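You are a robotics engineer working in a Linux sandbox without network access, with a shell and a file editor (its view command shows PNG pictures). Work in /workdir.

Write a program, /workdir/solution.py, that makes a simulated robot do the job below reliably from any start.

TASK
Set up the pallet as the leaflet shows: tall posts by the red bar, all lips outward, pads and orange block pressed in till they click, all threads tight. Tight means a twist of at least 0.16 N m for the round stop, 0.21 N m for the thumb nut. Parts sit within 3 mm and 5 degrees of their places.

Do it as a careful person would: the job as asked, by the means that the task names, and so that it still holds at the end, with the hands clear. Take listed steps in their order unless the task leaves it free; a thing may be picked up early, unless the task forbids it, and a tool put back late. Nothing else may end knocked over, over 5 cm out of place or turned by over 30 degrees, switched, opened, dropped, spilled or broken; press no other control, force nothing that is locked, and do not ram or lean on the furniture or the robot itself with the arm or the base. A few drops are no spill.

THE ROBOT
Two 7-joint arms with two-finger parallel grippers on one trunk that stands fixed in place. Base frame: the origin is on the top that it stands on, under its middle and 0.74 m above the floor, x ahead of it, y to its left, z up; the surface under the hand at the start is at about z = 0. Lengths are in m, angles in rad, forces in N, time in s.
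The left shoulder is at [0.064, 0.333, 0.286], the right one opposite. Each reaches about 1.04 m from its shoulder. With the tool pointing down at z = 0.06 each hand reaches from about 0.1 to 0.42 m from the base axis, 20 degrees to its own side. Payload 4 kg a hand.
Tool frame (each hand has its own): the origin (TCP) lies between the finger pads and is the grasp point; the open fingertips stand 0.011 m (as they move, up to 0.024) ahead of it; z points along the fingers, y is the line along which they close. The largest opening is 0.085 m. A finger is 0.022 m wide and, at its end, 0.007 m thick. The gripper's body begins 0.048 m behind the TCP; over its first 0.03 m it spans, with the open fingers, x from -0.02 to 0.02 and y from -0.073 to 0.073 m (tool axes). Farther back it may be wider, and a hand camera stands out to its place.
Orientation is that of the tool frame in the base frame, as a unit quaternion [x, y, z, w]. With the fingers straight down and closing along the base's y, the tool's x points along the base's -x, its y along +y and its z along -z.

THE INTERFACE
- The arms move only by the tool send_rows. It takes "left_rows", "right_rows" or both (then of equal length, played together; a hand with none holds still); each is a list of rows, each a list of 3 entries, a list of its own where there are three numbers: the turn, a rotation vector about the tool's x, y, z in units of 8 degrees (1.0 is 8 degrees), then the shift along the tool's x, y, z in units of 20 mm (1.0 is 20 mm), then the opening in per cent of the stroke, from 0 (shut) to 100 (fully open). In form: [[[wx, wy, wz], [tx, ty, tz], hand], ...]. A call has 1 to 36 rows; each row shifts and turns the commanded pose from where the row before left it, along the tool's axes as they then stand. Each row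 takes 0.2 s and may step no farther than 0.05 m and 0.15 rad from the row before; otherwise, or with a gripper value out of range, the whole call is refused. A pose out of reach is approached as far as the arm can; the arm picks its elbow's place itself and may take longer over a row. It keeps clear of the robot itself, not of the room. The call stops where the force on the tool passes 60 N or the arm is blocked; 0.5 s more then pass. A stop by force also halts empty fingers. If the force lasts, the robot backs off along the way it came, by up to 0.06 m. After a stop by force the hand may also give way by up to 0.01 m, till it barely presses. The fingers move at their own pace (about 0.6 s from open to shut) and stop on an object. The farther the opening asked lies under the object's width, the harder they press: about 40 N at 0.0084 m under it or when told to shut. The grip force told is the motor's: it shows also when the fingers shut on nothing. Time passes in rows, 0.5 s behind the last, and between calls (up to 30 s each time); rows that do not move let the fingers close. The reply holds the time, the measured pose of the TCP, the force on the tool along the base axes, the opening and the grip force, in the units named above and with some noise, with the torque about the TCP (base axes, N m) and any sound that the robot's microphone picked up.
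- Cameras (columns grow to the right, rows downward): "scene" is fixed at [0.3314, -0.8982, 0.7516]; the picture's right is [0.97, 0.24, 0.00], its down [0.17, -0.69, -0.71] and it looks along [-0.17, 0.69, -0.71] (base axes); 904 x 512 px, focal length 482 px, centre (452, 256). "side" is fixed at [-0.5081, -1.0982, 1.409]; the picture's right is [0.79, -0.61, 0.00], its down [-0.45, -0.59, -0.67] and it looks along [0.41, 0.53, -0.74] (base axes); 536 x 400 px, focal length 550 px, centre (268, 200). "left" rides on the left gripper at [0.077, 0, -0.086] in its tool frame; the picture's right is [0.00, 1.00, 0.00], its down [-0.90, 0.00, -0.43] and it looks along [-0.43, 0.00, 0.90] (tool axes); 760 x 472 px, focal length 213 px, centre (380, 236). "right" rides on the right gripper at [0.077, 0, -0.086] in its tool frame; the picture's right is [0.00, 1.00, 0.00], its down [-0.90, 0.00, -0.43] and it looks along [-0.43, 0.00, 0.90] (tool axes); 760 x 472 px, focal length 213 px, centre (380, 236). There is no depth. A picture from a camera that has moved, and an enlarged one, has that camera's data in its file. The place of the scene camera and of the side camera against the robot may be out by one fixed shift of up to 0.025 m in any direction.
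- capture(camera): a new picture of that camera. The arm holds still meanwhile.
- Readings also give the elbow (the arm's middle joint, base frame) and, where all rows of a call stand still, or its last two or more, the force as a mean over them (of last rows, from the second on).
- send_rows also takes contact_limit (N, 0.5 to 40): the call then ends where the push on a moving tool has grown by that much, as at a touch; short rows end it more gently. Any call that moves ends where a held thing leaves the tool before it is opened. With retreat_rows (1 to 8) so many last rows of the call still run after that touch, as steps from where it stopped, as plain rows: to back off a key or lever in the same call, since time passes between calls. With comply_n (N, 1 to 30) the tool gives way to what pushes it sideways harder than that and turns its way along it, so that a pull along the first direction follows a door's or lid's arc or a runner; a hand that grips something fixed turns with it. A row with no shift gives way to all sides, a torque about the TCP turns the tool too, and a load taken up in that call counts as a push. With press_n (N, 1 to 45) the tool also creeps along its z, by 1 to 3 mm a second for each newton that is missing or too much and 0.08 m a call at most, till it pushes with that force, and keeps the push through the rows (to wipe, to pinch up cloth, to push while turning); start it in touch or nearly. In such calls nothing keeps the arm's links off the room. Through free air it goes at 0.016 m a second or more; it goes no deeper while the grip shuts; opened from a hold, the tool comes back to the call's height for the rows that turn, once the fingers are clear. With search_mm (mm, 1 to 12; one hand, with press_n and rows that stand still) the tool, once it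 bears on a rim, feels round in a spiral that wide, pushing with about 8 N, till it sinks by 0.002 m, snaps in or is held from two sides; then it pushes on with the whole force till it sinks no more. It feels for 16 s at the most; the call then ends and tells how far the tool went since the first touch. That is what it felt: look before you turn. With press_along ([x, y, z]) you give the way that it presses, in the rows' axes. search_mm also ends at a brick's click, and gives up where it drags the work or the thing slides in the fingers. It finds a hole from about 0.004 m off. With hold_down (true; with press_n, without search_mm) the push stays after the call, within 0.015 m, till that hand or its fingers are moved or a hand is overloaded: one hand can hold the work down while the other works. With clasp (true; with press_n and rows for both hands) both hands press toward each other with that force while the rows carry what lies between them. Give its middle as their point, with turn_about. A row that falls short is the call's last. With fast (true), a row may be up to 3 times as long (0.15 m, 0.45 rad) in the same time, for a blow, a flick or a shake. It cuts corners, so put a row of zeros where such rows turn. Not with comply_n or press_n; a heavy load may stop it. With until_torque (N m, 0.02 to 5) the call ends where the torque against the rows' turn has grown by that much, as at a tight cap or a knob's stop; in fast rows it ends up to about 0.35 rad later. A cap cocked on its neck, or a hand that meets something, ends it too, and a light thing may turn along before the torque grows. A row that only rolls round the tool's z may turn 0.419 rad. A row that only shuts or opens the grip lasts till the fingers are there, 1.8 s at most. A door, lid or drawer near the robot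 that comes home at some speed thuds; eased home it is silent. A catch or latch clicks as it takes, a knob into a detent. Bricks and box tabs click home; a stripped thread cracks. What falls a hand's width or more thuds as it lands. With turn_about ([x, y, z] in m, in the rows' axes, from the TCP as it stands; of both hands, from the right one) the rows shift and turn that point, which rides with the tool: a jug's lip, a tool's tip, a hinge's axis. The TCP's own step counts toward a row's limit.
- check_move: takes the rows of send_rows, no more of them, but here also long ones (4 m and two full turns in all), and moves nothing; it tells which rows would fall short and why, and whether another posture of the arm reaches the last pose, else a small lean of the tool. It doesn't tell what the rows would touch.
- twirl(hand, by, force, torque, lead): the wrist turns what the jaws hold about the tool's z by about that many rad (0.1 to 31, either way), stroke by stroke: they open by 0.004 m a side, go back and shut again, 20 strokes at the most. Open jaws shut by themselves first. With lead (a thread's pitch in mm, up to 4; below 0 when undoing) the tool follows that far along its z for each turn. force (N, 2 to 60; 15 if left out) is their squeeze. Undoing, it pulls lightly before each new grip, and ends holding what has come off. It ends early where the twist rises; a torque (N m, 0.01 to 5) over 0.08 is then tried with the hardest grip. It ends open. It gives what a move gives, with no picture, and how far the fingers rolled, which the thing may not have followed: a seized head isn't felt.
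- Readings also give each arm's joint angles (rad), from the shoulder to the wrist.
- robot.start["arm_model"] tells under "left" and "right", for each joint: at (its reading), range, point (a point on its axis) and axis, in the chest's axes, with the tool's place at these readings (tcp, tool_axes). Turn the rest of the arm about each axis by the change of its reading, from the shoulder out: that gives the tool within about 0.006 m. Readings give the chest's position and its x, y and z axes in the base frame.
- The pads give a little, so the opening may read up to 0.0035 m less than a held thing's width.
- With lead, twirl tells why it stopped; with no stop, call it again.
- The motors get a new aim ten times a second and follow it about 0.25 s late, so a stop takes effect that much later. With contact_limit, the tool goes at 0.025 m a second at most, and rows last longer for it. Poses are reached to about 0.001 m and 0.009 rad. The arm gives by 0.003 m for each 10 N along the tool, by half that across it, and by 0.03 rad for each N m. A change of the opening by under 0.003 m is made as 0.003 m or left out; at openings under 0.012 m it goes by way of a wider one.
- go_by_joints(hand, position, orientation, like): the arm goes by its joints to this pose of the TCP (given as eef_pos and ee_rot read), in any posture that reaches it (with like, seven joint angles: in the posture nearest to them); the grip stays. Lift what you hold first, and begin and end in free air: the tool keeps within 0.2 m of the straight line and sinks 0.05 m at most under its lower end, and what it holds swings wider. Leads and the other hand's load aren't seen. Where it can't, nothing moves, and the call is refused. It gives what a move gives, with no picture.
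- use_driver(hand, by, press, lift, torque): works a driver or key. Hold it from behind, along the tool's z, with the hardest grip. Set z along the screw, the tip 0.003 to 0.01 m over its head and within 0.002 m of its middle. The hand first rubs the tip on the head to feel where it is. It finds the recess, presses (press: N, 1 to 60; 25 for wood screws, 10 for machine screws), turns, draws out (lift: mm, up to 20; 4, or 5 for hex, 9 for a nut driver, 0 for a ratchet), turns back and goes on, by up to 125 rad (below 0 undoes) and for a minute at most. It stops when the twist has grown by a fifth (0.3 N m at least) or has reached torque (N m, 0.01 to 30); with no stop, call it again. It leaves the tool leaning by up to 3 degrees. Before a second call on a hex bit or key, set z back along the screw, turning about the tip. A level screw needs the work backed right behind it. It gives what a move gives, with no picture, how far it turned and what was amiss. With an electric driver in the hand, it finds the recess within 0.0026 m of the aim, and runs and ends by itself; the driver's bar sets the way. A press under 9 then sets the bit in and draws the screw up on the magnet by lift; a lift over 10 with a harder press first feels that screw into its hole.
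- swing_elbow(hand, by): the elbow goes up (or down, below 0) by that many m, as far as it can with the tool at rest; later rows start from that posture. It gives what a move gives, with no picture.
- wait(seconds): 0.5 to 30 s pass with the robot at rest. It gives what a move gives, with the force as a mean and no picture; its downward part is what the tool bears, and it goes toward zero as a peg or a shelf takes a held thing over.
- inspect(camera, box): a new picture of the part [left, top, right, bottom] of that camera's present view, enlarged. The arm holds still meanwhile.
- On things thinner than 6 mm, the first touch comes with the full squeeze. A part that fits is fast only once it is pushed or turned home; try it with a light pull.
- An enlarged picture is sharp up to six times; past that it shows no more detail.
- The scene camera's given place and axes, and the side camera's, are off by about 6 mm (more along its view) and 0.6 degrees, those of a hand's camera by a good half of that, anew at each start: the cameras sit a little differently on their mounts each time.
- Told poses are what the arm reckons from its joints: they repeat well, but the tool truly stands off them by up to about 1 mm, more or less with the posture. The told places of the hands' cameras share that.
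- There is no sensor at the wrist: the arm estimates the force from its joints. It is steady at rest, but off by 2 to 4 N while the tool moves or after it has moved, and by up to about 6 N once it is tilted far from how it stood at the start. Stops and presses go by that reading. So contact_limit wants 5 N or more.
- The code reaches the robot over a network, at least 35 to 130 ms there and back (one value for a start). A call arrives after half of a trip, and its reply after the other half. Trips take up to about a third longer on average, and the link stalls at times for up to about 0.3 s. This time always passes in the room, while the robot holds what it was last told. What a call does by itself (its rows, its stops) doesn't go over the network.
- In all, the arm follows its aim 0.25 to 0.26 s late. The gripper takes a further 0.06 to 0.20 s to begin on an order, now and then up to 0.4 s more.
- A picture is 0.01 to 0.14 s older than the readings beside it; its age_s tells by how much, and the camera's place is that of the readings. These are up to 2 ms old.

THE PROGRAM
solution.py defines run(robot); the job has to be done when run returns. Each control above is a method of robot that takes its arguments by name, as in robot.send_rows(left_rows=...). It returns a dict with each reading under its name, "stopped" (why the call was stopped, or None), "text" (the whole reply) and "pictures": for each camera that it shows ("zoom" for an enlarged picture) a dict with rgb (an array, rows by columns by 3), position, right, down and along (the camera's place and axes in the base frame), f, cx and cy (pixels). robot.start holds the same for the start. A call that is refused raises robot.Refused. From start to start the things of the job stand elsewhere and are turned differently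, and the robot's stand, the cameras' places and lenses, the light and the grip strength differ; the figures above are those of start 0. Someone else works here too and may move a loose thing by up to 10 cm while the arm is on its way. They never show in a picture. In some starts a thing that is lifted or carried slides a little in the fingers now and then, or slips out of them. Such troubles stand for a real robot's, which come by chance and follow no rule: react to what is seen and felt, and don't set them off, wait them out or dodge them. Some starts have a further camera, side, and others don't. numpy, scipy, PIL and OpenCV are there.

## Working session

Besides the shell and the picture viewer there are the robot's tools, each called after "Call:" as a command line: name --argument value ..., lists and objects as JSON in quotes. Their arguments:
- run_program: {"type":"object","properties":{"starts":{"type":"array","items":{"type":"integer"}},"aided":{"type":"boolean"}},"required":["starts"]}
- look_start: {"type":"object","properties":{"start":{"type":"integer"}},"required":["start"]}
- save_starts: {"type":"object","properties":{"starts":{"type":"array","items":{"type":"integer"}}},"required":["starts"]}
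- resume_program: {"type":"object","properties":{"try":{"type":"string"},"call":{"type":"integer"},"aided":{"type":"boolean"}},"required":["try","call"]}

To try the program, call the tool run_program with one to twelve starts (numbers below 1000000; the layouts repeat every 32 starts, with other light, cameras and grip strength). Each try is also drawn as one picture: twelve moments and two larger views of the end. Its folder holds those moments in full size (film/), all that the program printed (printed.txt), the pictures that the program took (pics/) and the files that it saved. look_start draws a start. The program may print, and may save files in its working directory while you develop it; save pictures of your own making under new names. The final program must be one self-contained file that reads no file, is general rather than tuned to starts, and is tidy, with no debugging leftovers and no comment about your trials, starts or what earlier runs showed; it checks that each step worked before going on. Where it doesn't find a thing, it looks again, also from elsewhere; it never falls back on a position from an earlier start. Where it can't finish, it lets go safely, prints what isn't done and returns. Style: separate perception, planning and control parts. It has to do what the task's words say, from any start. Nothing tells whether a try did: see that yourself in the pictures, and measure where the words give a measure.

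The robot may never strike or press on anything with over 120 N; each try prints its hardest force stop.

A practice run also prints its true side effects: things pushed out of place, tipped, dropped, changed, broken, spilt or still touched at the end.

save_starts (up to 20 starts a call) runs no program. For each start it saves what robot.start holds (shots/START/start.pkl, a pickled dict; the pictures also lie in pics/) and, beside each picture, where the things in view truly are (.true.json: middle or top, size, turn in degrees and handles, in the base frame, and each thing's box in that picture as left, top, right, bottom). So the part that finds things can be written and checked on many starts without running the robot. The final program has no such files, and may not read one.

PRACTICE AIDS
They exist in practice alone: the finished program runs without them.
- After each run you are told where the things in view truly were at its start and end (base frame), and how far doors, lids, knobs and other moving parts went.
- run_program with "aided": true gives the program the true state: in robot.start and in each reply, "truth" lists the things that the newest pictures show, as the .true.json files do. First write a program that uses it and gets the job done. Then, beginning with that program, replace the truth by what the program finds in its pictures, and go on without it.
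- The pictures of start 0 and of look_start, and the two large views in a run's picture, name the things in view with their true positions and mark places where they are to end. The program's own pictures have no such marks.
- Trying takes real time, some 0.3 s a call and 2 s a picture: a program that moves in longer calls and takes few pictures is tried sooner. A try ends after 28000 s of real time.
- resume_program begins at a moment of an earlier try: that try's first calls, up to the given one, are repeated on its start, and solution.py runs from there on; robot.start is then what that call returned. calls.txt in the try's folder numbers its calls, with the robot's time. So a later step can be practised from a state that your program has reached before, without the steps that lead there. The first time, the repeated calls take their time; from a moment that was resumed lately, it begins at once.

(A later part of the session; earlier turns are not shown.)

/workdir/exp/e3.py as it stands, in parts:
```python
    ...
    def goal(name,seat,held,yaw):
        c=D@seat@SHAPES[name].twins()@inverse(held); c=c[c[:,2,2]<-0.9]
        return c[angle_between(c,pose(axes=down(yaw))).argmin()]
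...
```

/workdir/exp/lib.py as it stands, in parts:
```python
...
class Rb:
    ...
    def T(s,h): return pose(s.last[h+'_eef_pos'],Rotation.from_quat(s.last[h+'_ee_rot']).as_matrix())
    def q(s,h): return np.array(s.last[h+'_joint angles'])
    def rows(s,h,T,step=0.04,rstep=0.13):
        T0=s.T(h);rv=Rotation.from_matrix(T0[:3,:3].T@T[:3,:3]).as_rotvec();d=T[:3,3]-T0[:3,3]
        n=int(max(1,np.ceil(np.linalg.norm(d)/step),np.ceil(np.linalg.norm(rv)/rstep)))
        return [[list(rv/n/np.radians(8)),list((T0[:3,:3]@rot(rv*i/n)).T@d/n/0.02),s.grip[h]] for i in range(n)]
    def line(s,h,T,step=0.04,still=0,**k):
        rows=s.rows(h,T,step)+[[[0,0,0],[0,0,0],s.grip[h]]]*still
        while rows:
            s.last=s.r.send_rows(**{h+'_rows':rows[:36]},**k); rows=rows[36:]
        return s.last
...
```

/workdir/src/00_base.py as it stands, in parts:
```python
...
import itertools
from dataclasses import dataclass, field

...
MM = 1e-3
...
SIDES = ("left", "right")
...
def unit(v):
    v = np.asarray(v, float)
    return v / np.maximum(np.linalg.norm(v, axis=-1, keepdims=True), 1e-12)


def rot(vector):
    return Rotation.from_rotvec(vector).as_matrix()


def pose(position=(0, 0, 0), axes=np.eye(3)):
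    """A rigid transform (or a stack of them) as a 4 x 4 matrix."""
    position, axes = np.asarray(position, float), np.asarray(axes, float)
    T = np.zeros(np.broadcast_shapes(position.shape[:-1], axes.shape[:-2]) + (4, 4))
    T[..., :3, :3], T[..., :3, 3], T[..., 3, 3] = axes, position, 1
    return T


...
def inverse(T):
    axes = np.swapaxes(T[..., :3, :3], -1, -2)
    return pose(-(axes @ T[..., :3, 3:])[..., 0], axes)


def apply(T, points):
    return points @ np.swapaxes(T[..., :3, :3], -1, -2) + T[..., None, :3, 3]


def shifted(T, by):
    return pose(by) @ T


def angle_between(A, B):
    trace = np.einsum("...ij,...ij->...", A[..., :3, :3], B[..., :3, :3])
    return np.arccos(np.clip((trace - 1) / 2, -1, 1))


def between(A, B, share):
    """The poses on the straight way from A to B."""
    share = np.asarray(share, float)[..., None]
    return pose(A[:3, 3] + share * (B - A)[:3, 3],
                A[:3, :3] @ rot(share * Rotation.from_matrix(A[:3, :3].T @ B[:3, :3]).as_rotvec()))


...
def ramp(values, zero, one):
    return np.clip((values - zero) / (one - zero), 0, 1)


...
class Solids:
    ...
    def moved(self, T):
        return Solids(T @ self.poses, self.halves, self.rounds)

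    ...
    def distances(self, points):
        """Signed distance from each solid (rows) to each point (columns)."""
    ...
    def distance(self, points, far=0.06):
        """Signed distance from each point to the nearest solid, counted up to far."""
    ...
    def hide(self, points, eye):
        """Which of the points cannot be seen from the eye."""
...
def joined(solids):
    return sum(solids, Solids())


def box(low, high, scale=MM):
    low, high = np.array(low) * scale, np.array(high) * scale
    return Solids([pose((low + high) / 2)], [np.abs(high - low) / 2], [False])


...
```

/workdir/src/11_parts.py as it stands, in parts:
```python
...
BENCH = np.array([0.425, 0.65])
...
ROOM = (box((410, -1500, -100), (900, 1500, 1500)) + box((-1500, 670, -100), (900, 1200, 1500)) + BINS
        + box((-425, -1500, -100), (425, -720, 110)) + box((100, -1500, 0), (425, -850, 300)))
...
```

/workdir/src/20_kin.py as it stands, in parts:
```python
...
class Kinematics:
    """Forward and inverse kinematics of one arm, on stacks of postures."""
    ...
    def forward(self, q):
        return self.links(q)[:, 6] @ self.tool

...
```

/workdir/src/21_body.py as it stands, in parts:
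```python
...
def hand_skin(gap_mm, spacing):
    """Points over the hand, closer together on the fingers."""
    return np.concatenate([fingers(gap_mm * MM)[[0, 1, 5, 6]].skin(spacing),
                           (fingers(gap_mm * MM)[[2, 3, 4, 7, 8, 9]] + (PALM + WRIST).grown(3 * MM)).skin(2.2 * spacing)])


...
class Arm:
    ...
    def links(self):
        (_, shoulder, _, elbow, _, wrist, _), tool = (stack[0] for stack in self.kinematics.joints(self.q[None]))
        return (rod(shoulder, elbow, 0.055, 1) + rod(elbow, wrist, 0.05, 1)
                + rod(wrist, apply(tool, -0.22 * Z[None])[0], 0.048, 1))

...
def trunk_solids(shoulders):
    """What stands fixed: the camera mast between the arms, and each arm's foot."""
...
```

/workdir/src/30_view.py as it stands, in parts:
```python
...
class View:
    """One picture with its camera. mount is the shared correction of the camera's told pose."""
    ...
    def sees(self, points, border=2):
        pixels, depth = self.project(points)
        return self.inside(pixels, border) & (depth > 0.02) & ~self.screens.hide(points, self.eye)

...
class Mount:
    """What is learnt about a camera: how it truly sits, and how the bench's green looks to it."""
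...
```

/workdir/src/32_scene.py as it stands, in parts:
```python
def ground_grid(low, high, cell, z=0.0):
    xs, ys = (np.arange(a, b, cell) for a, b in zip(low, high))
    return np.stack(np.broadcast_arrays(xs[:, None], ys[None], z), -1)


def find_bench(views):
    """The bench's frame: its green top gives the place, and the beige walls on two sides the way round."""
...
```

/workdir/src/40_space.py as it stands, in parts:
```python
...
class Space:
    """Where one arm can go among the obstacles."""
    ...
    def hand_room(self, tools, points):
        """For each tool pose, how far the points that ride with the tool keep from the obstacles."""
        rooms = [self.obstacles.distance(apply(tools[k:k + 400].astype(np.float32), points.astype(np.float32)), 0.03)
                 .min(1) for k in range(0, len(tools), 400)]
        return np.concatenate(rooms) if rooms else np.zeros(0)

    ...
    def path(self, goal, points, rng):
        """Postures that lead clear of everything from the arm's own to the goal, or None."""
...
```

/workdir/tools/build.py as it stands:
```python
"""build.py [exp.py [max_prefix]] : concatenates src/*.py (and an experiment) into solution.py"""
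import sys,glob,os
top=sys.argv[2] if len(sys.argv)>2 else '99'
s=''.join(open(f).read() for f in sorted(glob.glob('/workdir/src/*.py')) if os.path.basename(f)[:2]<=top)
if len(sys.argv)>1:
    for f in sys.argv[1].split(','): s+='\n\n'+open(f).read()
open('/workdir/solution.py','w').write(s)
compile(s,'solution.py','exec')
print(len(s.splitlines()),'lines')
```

```bash
cd /workdir && cat >> src/32_scene.py <<'E'


@dataclass(eq=False)
class Thing:
    kind: str
    shape: Shape
    pose: np.ndarray
    score: float = 1.0
    seat: np.ndarray = None

    @property
    def middle(self):
        return apply(self.pose, self.shape.middle[None])[0]

    @property
    def bulk(self):
        return self.shape.bulk.moved(self.pose)

    @property
    def corners(self):
        return apply(self.pose, self.shape.corners)


class Scene:
    """All that is known about the room. unexplored is the height that unknown things may reach up to."""

    def __init__(self, arms):
        self.arms, self.things = arms, []
        self.trunk = trunk_solids([arm.kinematics.shoulder for arm in arms])
        self.bench, self.unexplored = np.eye(4), 0.27

    def of_kind(self, kind):
        return [thing for thing in self.things if thing.kind == kind]

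    def bulk(self, *without):
        return joined(thing.bulk for thing in self.things if thing not in without)

    def robot(self):
        """The robot as it now stands in the way of the cameras."""
        return self.trunk + joined(arm.links() + hand(arm.gap).moved(arm.tool) for arm in self.arms)

    def space(self, arm, *without):
        top = box((*-BENCH - 0.03, -0.1), (*BENCH + 0.03, self.unexplored), 1)
        others = joined(other.bulk() for other in self.arms if other is not arm)
        return Space(arm, (ROOM + top).moved(self.bench) + self.trunk + others + self.bulk(*without))

    def ground(self, cell, border=0.0):
        """Places on the bench that the arms can get at."""
        cells = apply(self.bench, ground_grid(border - BENCH, BENCH - border, cell).reshape(-1, 3))
        reach = np.min([np.linalg.norm((cells - arm.kinematics.shoulder)[:, :2], axis=1) for arm in self.arms], 0)
        return cells[(reach < 0.8) & (self.trunk.distance(cells) > 0)]
E
cat > src/41_stance.py <<'E'


PARKED = np.array([0, -0.2, 0, 1.5, 0, 0.6, 0])


def stances(scene, arm, targets, earlier, distance, rng, variety=0.0, without=()):
    """Postures, best first, from which the hand's camera adds most to what earlier views show of the targets."""
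    def sharpness(eye):
        return np.minimum(1.15 * distance / np.linalg.norm(targets - eye, axis=1), 1) ** 2

    screens = scene.bulk(*without)
    known = [(view, view.sees(targets) * ~screens.hide(targets, view.eye) * sharpness(view.eye)) for view in earlier]
    need = np.prod([1 - 0.7 * seen for _, seen in known] + [np.ones(len(targets))], 0) + 1e-6
    count = 1500
    aims = targets[rng.choice(len(targets), count, p=need / need.sum())]
    lean = rng.uniform(0, 0.9, (count, 1)) * unit(rng.normal(size=(count, 3)) * (1, 1, 0))
    axes = rot(lean) @ rot(rng.uniform(-np.pi, np.pi, (count, 1)) * Z) @ np.diag([-1., 1, -1])
    tools = pose(aims - axes @ (CAMERA[:3, 3] + distance * unit((-0.25, 0, 1))), axes)
    space = scene.space(arm)
    tools = tools[space.hand_room(tools, hand_skin(85, 0.02)) > 0.025]
    postures, costs = space.postures(tools, swivels=SWIVELS[:3])
    costs += 0.25 * np.abs(postures - arm.q).max(1)
    screens += scene.trunk + joined(other.bulk() for other in scene.arms if other is not arm)
    own_hand, rated = hand(arm.gap)[:-3], []
    for k in np.flatnonzero(costs < 2.2)[:200]:
        camera = tools[k] @ CAMERA
        eye, local = camera[:3, 3], apply(inverse(camera), targets)
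        gain = (np.abs(local[:, :2]) < local[:, 2:] * (1.6, 1.0)).all(1) * sharpness(eye)
        gain *= ~(screens + own_hand.moved(tools[k]) + replace(arm, q=postures[k]).links()[:2]).hide(targets, eye)
        for view, seen in known:
            apart = np.linalg.norm(unit(targets - eye) - unit(targets - view.eye), axis=1)
            gain *= 1 - seen * (0.5 + 0.4 * ramp(apart, 0.7, 0))
            gain *= 1 - variety * ramp(angle_between(camera, view.pose), 2, 0)
        rated.append((gain.sum() * np.exp(-0.3 * costs[k]), k))
    return [postures[k] for worth, k in sorted(rated, reverse=True)[:5] if worth > 0]
E
cat > src/50_control.py <<'E'


# =============================================================================
# Control
# =============================================================================

class Trouble(Exception):
    """A step did not go as planned."""


class Driver:
    """Moves the arms, takes their pictures, and keeps their state up to date."""

    def __init__(self, robot):
        self.robot, self.rng = robot, np.random.default_rng(0)
        start = robot.start
        self.arms = [Arm(side, Kinematics(start["arm_model"][side], np.array(start["chest position"]))) for side in SIDES]
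        self.scene = Scene(self.arms)
        self.asked = {arm: STROKE for arm in self.arms}
        self.mounts = {name: Mount() for name in start["pictures"]}
        self.heard, self.settled = "", True
        self._read(start)
        self.first_views = {name: self._view(name, picture) for name, picture in start["pictures"].items()}

    def _read(self, reply):
        for arm in self.arms:
            arm.q = np.array(reply[f"{arm.side}_joint angles"])
            arm.tool = pose(reply[f"{arm.side}_eef_pos"], Rotation.from_quat(reply[f"{arm.side}_ee_rot"]).as_matrix())
            arm.gap = reply[f"{arm.side}_finger_gap"]
            arm.force = np.array(reply.get(f"{arm.side}_mean force", reply[f"{arm.side}_force"]))
        self.heard += str(reply.get("heard", ""))
        self.settled = False
        return reply.get("stopped")

    def _view(self, camera, picture):
        screens = self.scene.robot()
        return View(picture, self.mounts[camera], screens[screens.distances(np.array([picture["position"]]))[:, 0] > 0.008])

    def settle(self):
        if not self.settled:
            self._read(self.robot.wait(seconds=0.5))
            self.settled = True

    def pixels(self, arm, points):
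        """Where points lie in the whole picture of a hand's camera."""
        lens = self.first_views[arm.side]
        local = apply(inverse(arm.tool @ CAMERA @ lens.mount.error), points)
        return lens.centre + lens.f * local[:, :2] / np.maximum(local[:, 2:], 0.01)

    def zoom(self, arm, pixels, spare=8):
        """An enlarged picture that takes in those pixels."""
        self.settle()
        size = self.first_views[arm.side].size
        low, high = np.clip(pixels.min(0) - spare, 0, size), np.clip(pixels.max(0) + spare, 0, size)
        half = size / 2 * max(((high - low) / size).max(), 1 / 6)
        middle = np.clip((low + high) / 2, half, size - half)
        corners = np.round(np.concatenate([middle - half, middle + half])).astype(int).tolist()
        return self._view(arm.side, self.robot.inspect(camera=arm.side, box=corners)["pictures"]["zoom"])

    def picture(self, arm, points):
        self.settle()
        return self.zoom(arm, self.pixels(arm, points))

    def row(self, arm, step=np.eye(4)):
        return [(Rotation.from_matrix(step[:3, :3]).as_rotvec() / np.radians(8)).tolist(), (step[:3, 3] / 0.02).tolist(),
                float(np.clip(100 * self.asked[arm] / STROKE, 0, 100))]

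    def rows_to(self, arm, target, speed, spin=0.12):
        count = max(np.linalg.norm((target - arm.tool)[:3, 3]) / (0.2 * speed), angle_between(arm.tool, target) / spin)
        way = between(arm.tool, target, np.linspace(0, 1, int(count) + 2))
        return [self.row(arm, step) for step in inverse(way[:-1]) @ way[1:]]

    def send(self, arm, rows, **options):
        """Plays the rows, and tells why they were stopped, if they were."""
        for k in range(0, len(rows), 36):
            stopped = self._read(self.robot.send_rows(**{f"{arm.side}_rows": rows[k:k + 36]}, **options))
            if stopped:
                return stopped
        return None

    def glide(self, arm, target, speed=0.1, **options):
        return self.send(arm, self.rows_to(arm, target, speed), **options)

    def grip(self, arm, gap):
        self.asked[arm] = gap
        self.send(arm, [self.row(arm)])

    def travel(self, arm, goal, points=None, without=()):
        """Goes by the joints to a posture, round whatever is in the way."""
        points = hand_skin(round(arm.gap / MM), 0.012) if points is None else points
        for _ in range(3):
            way = self.scene.space(arm, *without).path(goal, points, self.rng)
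            if way is None:
                break
            try:
                for posture in way:
                    self._hop(arm, posture)
                return
            except self.robot.Refused as refusal:
                log("refused", refusal)
        raise Trouble(f"no way for the {arm.side} arm")

    def _hop(self, arm, goal):
        """One straight move of the joints, halved till the tool keeps near its straight line."""
        tools = arm.kinematics.forward(np.linspace(arm.q, goal, 9))
        places = tools[:, :3, 3]
        if (np.linalg.norm(places - np.linspace(places[0], places[-1], 9), axis=1).max() > 0.08
                or places[:, 2].min() < places[[0, -1], 2].min() - 0.02 or np.abs(goal - arm.q)[:6].max() > 1.5):
            self._hop(arm, (arm.q + goal) / 2)
            return self._hop(arm, goal)
        stopped = self._read(self.robot.go_by_joints(
            hand=arm.side, position=places[-1].tolist(), like=goal.tolist(),
            orientation=Rotation.from_matrix(tools[-1, :3, :3]).as_quat().tolist()))
        log("hop", arm.side, "dq", np.abs(arm.q - goal).max().round(2), "dp", (np.linalg.norm(arm.tool[:3, 3] - places[-1]) * 1e3).round(1), stopped)
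        if stopped:
            raise Trouble(f"the {arm.side} arm was stopped: {stopped}")

    def park(self, arm):
        if np.abs(arm.q - PARKED)[:6].max() > 0.4:
            self.travel(arm, np.append(PARKED[:6], arm.q[6]))

    def take_turn(self, arm):
        """Gets the other arm out of this one's way."""
        for other in self.arms:
            if other is not arm:
                self.park(other)

    def stand(self, arm, targets, earlier, distance, **options):
        """Takes the hand's camera to where it sees the targets well, and tells whether it could."""
        for posture in stances(self.scene, arm, targets, earlier, distance, self.rng, **options):
            try:
                self.travel(arm, posture)
                return True
            except Trouble as trouble:
                log("stand", trouble)
        return False
E
sed -i 's/from dataclasses import dataclass, field/from dataclasses import dataclass, field, replace/' src/00_base.py
cat > exp/dbg.py <<'E'
import pickle,time,traceback
np.set_printoptions(precision=3,suppress=True,linewidth=200)
LOGF=open('log.txt','w'); CLOCK=[0.0]; T0=time.time()
def log(*a):
    print(f'{CLOCK[0]:.0f}s/{time.time()-T0:.0f}',*a,file=LOGF,flush=True)
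def eul(T): return f"{(T[:3,3]*1e3).round(1)}{Rotation.from_matrix(T[:3,:3]).as_euler('xyz',degrees=True).round(1)}"
_read0=Driver._read
def _read1(self,reply):
    CLOCK[0]=reply['time_s']; return _read0(self,reply)
Driver._read=_read1
REC=[]
_view0=Driver._view
def _view1(self,camera,picture):
    v=_view0(self,camera,picture); v.number=len(REC)
    REC.append(dict(camera=camera,time=CLOCK[0],pic={k:(cv2.imencode('.png',x)[1] if k=='rgb' else x) for k,x in picture.items()},
        screens=(v.screens.poses,v.screens.halves,v.screens.rounds),arms=[(a.q,a.tool,a.gap) for a in self.arms],mount=v.mount.error.copy()))
    return v
Driver._view=_view1
def dump(robot,**extra):
    pickle.dump(dict(rec=REC,start={k:v for k,v in robot.start.items() if k!='pictures'},**extra),open('rec.pkl','wb'))
E
cat > exp/survey.py <<'E'
def run(robot):
    d=Driver(robot); sc=d.scene
    sc.bench=find_bench(list(d.first_views.values())); log('bench',eul(sc.bench))
    try:
        for arm in d.arms:
            if arm.tool[2,3]<0.32: d.glide(arm,shifted(arm.tool,(0.32-arm.tool[2,3])*Z))
        views=[];cells=sc.ground(0.05)
        for arm in d.arms[::-1]:
            d.take_turn(arm)
            for k in range(4):
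                if not d.stand(arm,cells,views,0.5): log('no stance'); continue
                d.settle(); size=d.first_views[arm.side].size
                px=d.pixels(arm,cells); px=px[((px>0)&(px<size)).all(1)]
                tile=(px//(size/2))@(1,2)
                for t in np.unique(tile):
                    if (tile==t).sum()>6: views.append(d.zoom(arm,(np.array([t%2,t//2])+[[0,0],[1,1]])*size/2,10))
                log('stance',arm.side,eul(arm.tool),arm.q,len(views))
    finally: dump(robot)
    print(open('log.txt').read().splitlines()[-1])
E
python3 tools/build.py exp/dbg.py,exp/survey.py
```

```text
1243 lines
```

Call:
run_program --starts '[17,23,11]'

```text
start 17: the program ran to its end; ended at 98 s after 65 calls; force stops 0; side effects: none; picture: runs/011_start17/film.png
truly, at the start (base frame, m): pallet deck middle [0.217, -0.131, 0.03], turned 1.0 degrees; tall post middle [0.476, 0.209, 0.042], turned 125.0 degrees; tall post middle [0.434, -0.007, 0.034], turned -5.0 degrees; short post middle [0.087, 0.13, 0.031], turned -12.0 degrees; short post middle [0.266, 0.027, 0.037], turned -82.0 degrees; end bar middle [0.367, -0.432, 0.024], turned -78.0 degrees; rest pad middle [0.296, -0.295, 0.009], turned 14.0 degrees; rest pad middle [0.228, -0.48, 0.015], turned -90.0 degrees; rest pad middle [0.071, -0.458, 0.009], turned 115.0 degrees; rest pad middle [0.167, -0.561, 0.009], turned -10.0 degrees; data block middle [0.383, -0.697, 0.01], turned 164.0 degrees; round stop middle [0.361, -0.373, 0.025], turned 25.0 degrees; thumb nut middle [0.219, -0.301, 0.009], turned 95.0 degrees; thumb nut middle [0.354, -0.637, 0.009], turned 28.0 degrees; bushes bin middle [0.663, -0.66, 0.363], turned -90.0 degrees; leaflet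 middle [0.557, -0.17, 0.133], turned -88.0 degrees
truly, at the end (base frame, m): pallet deck middle [0.217, -0.131, 0.03], turned 1.0 degrees; tall post middle [0.476, 0.209, 0.042], turned 125.0 degrees; tall post middle [0.434, -0.007, 0.034], turned -5.0 degrees; short post middle [0.087, 0.13, 0.031], turned -12.0 degrees; short post middle [0.266, 0.027, 0.037], turned -82.0 degrees; end bar middle [0.367, -0.432, 0.024], turned -78.0 degrees; rest pad middle [0.296, -0.295, 0.009], turned 14.0 degrees; rest pad middle [0.228, -0.48, 0.015], turned -90.0 degrees; rest pad middle [0.071, -0.458, 0.009], turned 115.0 degrees; rest pad middle [0.167, -0.561, 0.009], turned -10.0 degrees; data block middle [0.383, -0.697, 0.01], turned 164.0 degrees; round stop middle [0.361, -0.373, 0.025], turned 25.0 degrees; thumb nut middle [0.219, -0.301, 0.009], turned 95.0 degrees; thumb nut middle [0.354, -0.637, 0.009], turned 28.0 degrees
97s/40 stance left [-234.7  207.2  289. ][176.1  37.3 139.9] [ 2.637  0.511 -0.707  1.59   0.545  1.798  0.382] 31

start 23: the program ran to its end; ended at 88 s after 66 calls; force stops 0; side effects: sk bench bin0 is still touched; picture: runs/011_start23/film.png
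truly, at the start (base frame, m): pallet deck middle [0.351, -0.262, 0.03], turned -87.0 degrees; tall post middle [0.092, -0.623, 0.042], turned -177.0 degrees; tall post middle [0.095, -0.528, 0.042], turned -179.0 degrees; short post middle [0.305, -0.648, 0.031], turned 95.0 degrees; short post middle [0.37, -0.546, 0.017], turned -13.0 degrees; end bar middle [0.157, -0.018, 0.024], turned -78.0 degrees; rest pad middle [0.299, -0.05, 0.009], turned -155.0 degrees; rest pad middle [0.364, 0.029, 0.009], turned 145.0 degrees; rest pad middle [0.431, 0.088, 0.009], turned -79.0 degrees; rest pad middle [0.222, 0.13, 0.015], turned 90.0 degrees; data block middle [0.136, 0.229, 0.01], turned 86.0 degrees; round stop middle [0.024, 0.132, 0.018], turned 101.0 degrees; thumb nut middle [0.283, 0.017, 0.009], turned -99.0 degrees; thumb nut middle [0.276, 0.168, 0.009], turned 140.0 degrees; pad board middle [0.16, 0.055, 0.007], turned 90.0 degrees; post holder middle [0.222, -0.534, 0.009], turned 89.0 degrees
truly, at the end (base frame, m): pallet deck middle [0.351, -0.262, 0.03], turned -87.0 degrees; tall post middle [0.092, -0.623, 0.042], turned -177.0 degrees; tall post middle [0.095, -0.528, 0.042], turned -179.0 degrees; short post middle [0.305, -0.648, 0.031], turned 95.0 degrees; short post middle [0.37, -0.546, 0.017], turned -13.0 degrees; end bar middle [0.157, -0.018, 0.024], turned -78.0 degrees; rest pad middle [0.299, -0.05, 0.009], turned -155.0 degrees; rest pad middle [0.364, 0.029, 0.009], turned 145.0 degrees; rest pad middle [0.431, 0.088, 0.009], turned -79.0 degrees; rest pad middle [0.222, 0.13, 0.015], turned 90.0 degrees; data block middle [0.136, 0.229, 0.01], turned 86.0 degrees; round stop middle [0.024, 0.132, 0.018], turned 101.0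 degrees; thumb nut middle [0.283, 0.017, 0.009], turned -99.0 degrees; thumb nut middle [0.276, 0.168, 0.009], turned 140.0 degrees; label feeder middle [0.089, 0.76, 0.038], turned 90.0 degrees
88s/34 stance left [-92.  523.6 341.7][-151.1  -19.4 -165. ] [-1.822  0.187  0.038  1.714  0.309  1.752 -1.653] 31

start 11: the program ran to its end; ended at 95 s after 63 calls; force stops 0; side effects: none; picture: runs/011_start11/film.png
truly, at the start (base frame, m): pallet deck middle [0.174, -0.148, 0.03], turned 3.0 degrees; tall post middle [0.313, 0.176, 0.048], turned -84.0 degrees; tall post middle [0.409, 0.012, 0.042], turned 158.0 degrees; short post middle [0.224, 0.167, 0.037], turned -84.0 degrees; short post middle [0.226, -0.032, 0.019], turned -2.0 degrees; end bar middle [0.372, -0.358, 0.012], turned 79.0 degrees; rest pad middle [0.245, -0.402, 0.015], turned -95.0 degrees; rest pad middle [0.24, -0.452, 0.015], turned -95.0 degrees; rest pad middle [0.236, -0.501, 0.015], turned -95.0 degrees; rest pad middle [0.31, -0.653, 0.009], turned -98.0 degrees; data block middle [0.478, -0.545, 0.01], turned -123.0 degrees; round stop middle [0.154, -0.457, 0.018], turned 129.0 degrees; thumb nut middle [0.352, -0.61, 0.014], turned 178.0 degrees; thumb nut middle [0.406, -0.266, 0.009], turned -86.0 degrees; bushes bin middle [0.663, -0.66, 0.363], turned -90.0 degrees; dowels bin middle [0.663, 0.26, 0.363], turned -90.0 degrees
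truly, at the end (base frame, m): pallet deck middle [0.174, -0.148, 0.03], turned 3.0 degrees; tall post middle [0.313, 0.176, 0.048], turned -84.0 degrees; tall post middle [0.409, 0.012, 0.042], turned 158.0 degrees; short post middle [0.224, 0.167, 0.037], turned -84.0 degrees; short post middle [0.226, -0.032, 0.019], turned -2.0 degrees; end bar middle [0.372, -0.358, 0.012], turned 79.0 degrees; rest pad middle [0.245, -0.402, 0.015], turned -95.0 degrees; rest pad middle [0.24, -0.452, 0.015], turned -95.0 degrees; rest pad middle [0.236, -0.501, 0.015], turned -95.0 degrees; rest pad middle [0.31, -0.653, 0.009], turned -98.0 degrees; data block middle [0.478, -0.545, 0.01], turned -123.0 degrees; round stop middle [0.154, -0.457, 0.018], turned 129.0 degrees; thumb nut middle [0.352, -0.61, 0.014], turned 178.0 degrees; thumb nut middle [0.406, -0.266, 0.009], turned -86.0 degrees; post holder middle [0.273, 0.126, 0.009], turned -84.0 degrees; dowels bin middle [0.663, 0.26, 0.363], turned -90.0 degrees
94s/38 stance left [241.5 290.2 360.8][-158.4    7.7  120.1] [-0.145 -0.105  0.045  1.862 -0.239  1.702 -1.876] 31
```

```bash
cd /workdir; for d in $(ls -d runs/* | tail -3); do echo $d; cat $d/log.txt | cut -c1-200; done; du -sh runs
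```

```text
runs/011_start11
0s/1 bench [ 344.3 -161.     0. ][0.  0.  1.5]
7s/3 hop left dq 0.05 dp 0.4 None
10s/3 hop right dq 0.01 dp 0.4 None
12s/4 hop right dq 0.04 dp 0.8 None
13s/6 stance right [328.  -58.2 377.4][168.3 -22.6 -10.8] [ 1.1    0.194 -0.042  1.511  0.436  1.557 -1.403] 4
20s/7 hop right dq 0.12 dp 0.5 None
21s/9 stance right [ 391.9 -400.1  397.9][-173.5  -10.4   -5.8] [-0.232 -0.059  0.113  1.648 -0.148  1.407  0.267] 8
25s/10 hop right dq 0.01 dp 0.5 None
28s/11 hop right dq 0.03 dp 0.4 None
29s/12 stance right [118.4  78.3 398.9][ 179.8    0.1 -172.3] [ 1.45   0.232  0.035  1.297 -0.009  1.607  1.859] 12
33s/13 hop right dq 0.05 dp 0.5 None
36s/14 hop right dq 0.03 dp 0.5 None
38s/15 hop right dq 0.01 dp 0.4 None
41s/15 hop right dq 0.02 dp 1.0 None
42s/17 stance right [ 215.6 -754.6  372.6][-163.6  -21.2  -10.6] [-1.492  0.436  0.019  1.19  -0.429  1.71   1.361] 16
46s/18 hop right dq 0.02 dp 0.4 None
48s/18 hop right dq 0.01 dp 0.1 None
57s/20 hop left dq 0.01 dp 0.4 None
58s/22 stance left [446.4 380.4 401.1][-178.8   -8.1   18.4] [-0.084  0.082  0.005  1.482  0.054  1.447 -0.236] 20
62s/23 hop left dq 0.23 dp 0.7 None
66s/24 hop left dq 0.05 dp 0.4 None
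70s/25 hop left dq 0.03 dp 0.3 None
71s/27 stance left [-221.9  227.8  294.8][-165.2   33.8  155.4] [ 2.621  0.429 -0.866  1.73   0.606  1.738  0.026] 24
74s/28 hop left dq 0.0 dp 0.8 None
76s/29 hop left dq 0.01 dp 0.5 None
78s/30 stance left [-294.4 -228.3  303.9][-139.1  -10.2 -121.2] [ 2.449  0.949 -0.002  0.609  0.731  1.669 -0.36 ] 27
84s/33 hop left dq 0.0 dp 0.4 None
86s/33 hop left dq 0.07 dp 0.5 None
90s/34 hop left dq 0.07 dp 0.5 None
93s/35 hop left dq 0.05 dp 0.3 None
94s/38 stance left [241.5 290.2 360.8][-158.4    7.7  120.1] [-0.145 -0.105  0.045  1.862 -0.239  1.702 -1.876] 31
runs/011_start17
0s/1 bench [ 320. -200.    0.][0. 0. 0.]
7s/3 hop left dq 0.03 dp 0.4 None
10s/4 hop right dq 0.01 dp 0.5 None
13s/4 hop right dq 0.07 dp 0.6 None
14s/6 stance right [304.  -99.3 377.7][168.1 -22.7 -11.1] [ 1.082  0.086 -0.07   1.637  0.433  1.548 -1.426] 4
18s/7 hop right dq 0.03 dp 0.4 None
22s/8 hop right dq 0.08 dp 0.4 None
23s/9 stance right [ 362.3 -540.7  397.6][-173.5  -10.4   -5.8] [-0.707  0.065  0.08   1.524 -0.206  1.487  0.705] 8
27s/10 hop right dq 0.05 dp 0.7 None
31s/11 hop right dq 0.01 dp 0.5 None
32s/13 stance right [100.6 143.7 398.9][-180.     0.  -172.7] [ 1.487  0.398  0.007  1.063 -0.002  1.681  1.789] 12
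36s/15 hop right dq 0.06 dp 0.9 None
39s/15 hop right dq 0.09 dp 0.6 None
43s/16 hop right dq 0.07 dp 0.4 None
44s/18 stance right [-226.  -118.1  294.7][-161.1   32.2 -158.4] [ 2.611  0.581 -0.072  1.3    0.206  1.885  0.738] 16
48s/19 hop right dq 0.02 dp 0.3 None
50s/20 hop right dq 0.02 dp 0.7 None
52s/20 hop right dq 0.01 dp 0.4 None
54s/21 hop right dq 0.01 dp 0.3 None
57s/21 hop right dq 0.04 dp 0.5 None
68s/24 hop left dq 0.01 dp 0.2 None
69s/26 stance left [410.3  81.7 392.7][171.9   2.5  36.8] [ 0.541  0.188 -0.007  1.384 -0.091  1.454 -1.189] 20
72s/27 hop left dq 0.01 dp 0.5 None
75s/27 hop left dq 0.03 dp 0.8 None
76s/30 stance left [ 215.2 -424.6  331.5][162.   22.9  51.9] [ 1.333  0.831  0.028  0.637 -0.134  1.183 -2.271] 23
79s/31 hop left dq 0.01 dp 0.7 None
82s/32 hop left dq 0.09 dp 1.0 None
83s/34 stance left [382.6 316.6 390.8][178.    6.6 124.6] [ 0.063 -0.052  0.093  1.648 -0.072  1.454 -2.142] 27
88s/36 hop left dq 0.06 dp 0.4 None
92s/37 hop left dq 0.09 dp 0.2 None
94s/37 hop left dq 0.11 dp 0.5 None
96s/38 hop left dq 0.01 dp 1.0 None
97s/40 stance left [-234.7  207.2  289. ][176.1  37.3 139.9] [ 2.637  0.511 -0.707  1.59   0.545  1.798  0.382] 31
runs/011_start23
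0s/1 bench [ 120. -250.    0.][  0.   0. 180.]
5s/2 hop left dq 0.03 dp 1.0 None
7s/3 hop left dq 0.06 dp 0.5 None
10s/3 hop right dq 0.04 dp 0.0 None
14s/4 hop right dq 0.25 dp 0.4 None
15s/6 stance right [132.2 -29.  399.2][179.8  -0.2  27.7] [ 1.087 -0.005 -0.248  1.569  0.003  1.578 -0.85 ] 4
18s/7 hop right dq 0.01 dp 0.8 None
19s/8 stance right [ 451.1 -244.4  372.4][162.2   5.8 -10.3] [ 0.377  0.38   0.003  1.223  0.215  1.784 -0.517] 8
22s/9 hop right dq 0.01 dp 0.5 None
25s/10 hop right dq 0.01 dp 0.5 None
26s/12 stance right [  45.2 -492.7  393.6][173.3 -15.1 -94. ] [-1.262 -0.553  0.005  1.976  0.208  1.518 -0.379] 12
31s/13 hop right dq 0.1 dp 0.4 None
33s/13 hop right dq 0.01 dp 0.6 None
35s/14 hop right dq 0.01 dp 0.8 None
36s/16 stance right [423.2 143.4 396.7][-170.9   -5.7   20.5] [ 0.864  0.604 -0.007  0.749 -0.086  1.625 -0.517] 16
39s/16 hop right dq 0.01 dp 0.2 None
42s/17 hop right dq 0.03 dp 0.8 None
45s/18 hop left dq 0.01 dp 0.5 None
48s/18 hop left dq 0.02 dp 0.5 None
50s/19 hop left dq 0.05 dp 0.3 None
50s/20 stance left [-78.2 120.7 381.5][-161.9   -5.   161.9] [ 2.117 -0.398 -0.017  1.965 -0.01   1.246  1.311] 20
56s/22 hop left dq 0.02 dp 0.4 None
60s/23 hop left dq 0.05 dp 0.5 None
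62s/25 stance left [321.5 484.8 355.3][173.8  20.6  83.9] [-0.796  0.115  0.052  1.648 -0.302  1.611 -0.613] 24
66s/26 hop left dq 0.06 dp 0.2 None
69s/27 hop left dq 0.01 dp 0.7 None
71s/27 hop left dq 0.1 dp 0.4 None
72s/29 stance left [ -23.1 -157.7  374. ][170.4 -25.8 -75.7] [ 1.669  0.106 -0.098  1.642  0.054  0.916 -0.426] 28
76s/30 hop left dq 0.07 dp 0.9 None
79s/31 hop left dq 0.01 dp 0.9 None
82s/31 hop left dq 0.03 dp 0.6 None
85s/32 hop left dq 0.05 dp 0.3 None
86s/32 hop left dq 0.09 dp 14.2 None
88s/34 stance left [-92.  523.6 341.7][-151.1  -19.4 -165. ] [-1.822  0.187  0.038  1.714  0.309  1.752 -1.653] 31
317M	runs
```

```bash
cd /workdir && ls -la . src tools exp && wc -l src/*.py && df -h /workdir | tail -1
```

```text
.:
total 104
drwxr-xr-x 10 agent agent  4096 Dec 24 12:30 .
drwxr-xr-x 22 root  root   4096 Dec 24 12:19 ..
drwxr-xr-x  2 agent agent  4096 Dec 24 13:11 exp
drwxr-xr-x  2 agent agent  4096 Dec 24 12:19 pics
drwxr-xr-x 13 agent agent  4096 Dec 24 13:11 runs
drwxr-xr-x 34 agent agent  4096 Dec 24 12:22 shots
-rw-r--r--  1 agent agent 58540 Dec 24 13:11 solution.py
drwxr-xr-x  2 agent agent  4096 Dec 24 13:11 src
drwxr-xr-x  3 agent agent  4096 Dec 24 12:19 start0
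drwxr-xr-x  2 agent agent  4096 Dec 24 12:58 tools
drwxr-xr-x  2 agent agent  4096 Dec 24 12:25 view

exp:
total 44
drwxr-xr-x  2 agent agent 4096 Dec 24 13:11 .
drwxr-xr-x 10 agent agent 4096 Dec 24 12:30 ..
-rw-r--r--  1 agent agent 1033 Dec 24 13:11 dbg.py
-rw-r--r--  1 agent agent 1283 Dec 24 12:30 e1.py
-rw-r--r--  1 agent agent 2134 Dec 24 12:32 e2.py
-rw-r--r--  1 agent agent 3241 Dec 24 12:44 e3.py
-rw-r--r--  1 agent agent 1404 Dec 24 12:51 e4.py
-rw-r--r--  1 agent agent 2474 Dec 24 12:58 e5.py
-rw-r--r--  1 agent agent 4451 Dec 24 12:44 lib.py
-rw-r--r--  1 agent agent  947 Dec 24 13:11 survey.py

src:
total 80
drwxr-xr-x  2 agent agent  4096 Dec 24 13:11 .
drwxr-xr-x 10 agent agent  4096 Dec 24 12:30 ..
-rw-r--r--  1 agent agent  7997 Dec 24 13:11 00_base.py
-rw-r--r--  1 agent agent  3535 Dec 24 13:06 10_shapes.py
-rw-r--r--  1 agent agent  4420 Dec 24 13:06 11_parts.py
-rw-r--r--  1 agent agent  4701 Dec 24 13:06 20_kin.py
-rw-r--r--  1 agent agent  2707 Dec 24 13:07 21_body.py
-rw-r--r--  1 agent agent 11217 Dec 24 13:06 30_view.py
-rw-r--r--  1 agent agent  3641 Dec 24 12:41 31_locate.py
-rw-r--r--  1 agent agent  3518 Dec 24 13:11 32_scene.py
-rw-r--r--  1 agent agent  6373 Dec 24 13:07 40_space.py
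-rw-r--r--  1 agent agent  2105 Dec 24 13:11 41_stance.py
-rw-r--r--  1 agent agent  6342 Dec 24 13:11 50_control.py

tools:
total 52
drwxr-xr-x  2 agent agent 4096 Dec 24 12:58 .
drwxr-xr-x 10 agent agent 4096 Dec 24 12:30 ..
-rw-r--r--  1 agent agent  459 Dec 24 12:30 build.py
-rw-r--r--  1 agent agent 1552 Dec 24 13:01 dev.py
-rw-r--r--  1 agent agent 2034 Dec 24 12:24 explib.py
-rw-r--r--  1 agent agent  233 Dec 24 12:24 m.py
-rw-r--r--  1 agent agent 2994 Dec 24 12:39 meas.py
-rw-r--r--  1 agent agent 4035 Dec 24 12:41 meas2.py
-rw-r--r--  1 agent agent  460 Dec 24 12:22 mont.py
-rw-r--r--  1 agent agent  785 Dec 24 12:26 ortho.py
-rw-r--r--  1 agent agent 1436 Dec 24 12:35 rect.py
-rw-r--r--  1 agent agent  508 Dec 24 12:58 sheet.py
-rw-r--r--  1 agent agent  289 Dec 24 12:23 truth.py
  205 src/00_base.py
   71 src/10_shapes.py
   81 src/11_parts.py
   89 src/20_kin.py
   68 src/21_body.py
  233 src/30_view.py
   67 src/31_locate.py
   83 src/32_scene.py
  132 src/40_space.py
   35 src/41_stance.py
  136 src/50_control.py
 1200 total
/dev/vda        252G  1.9G   80G   3% /
```

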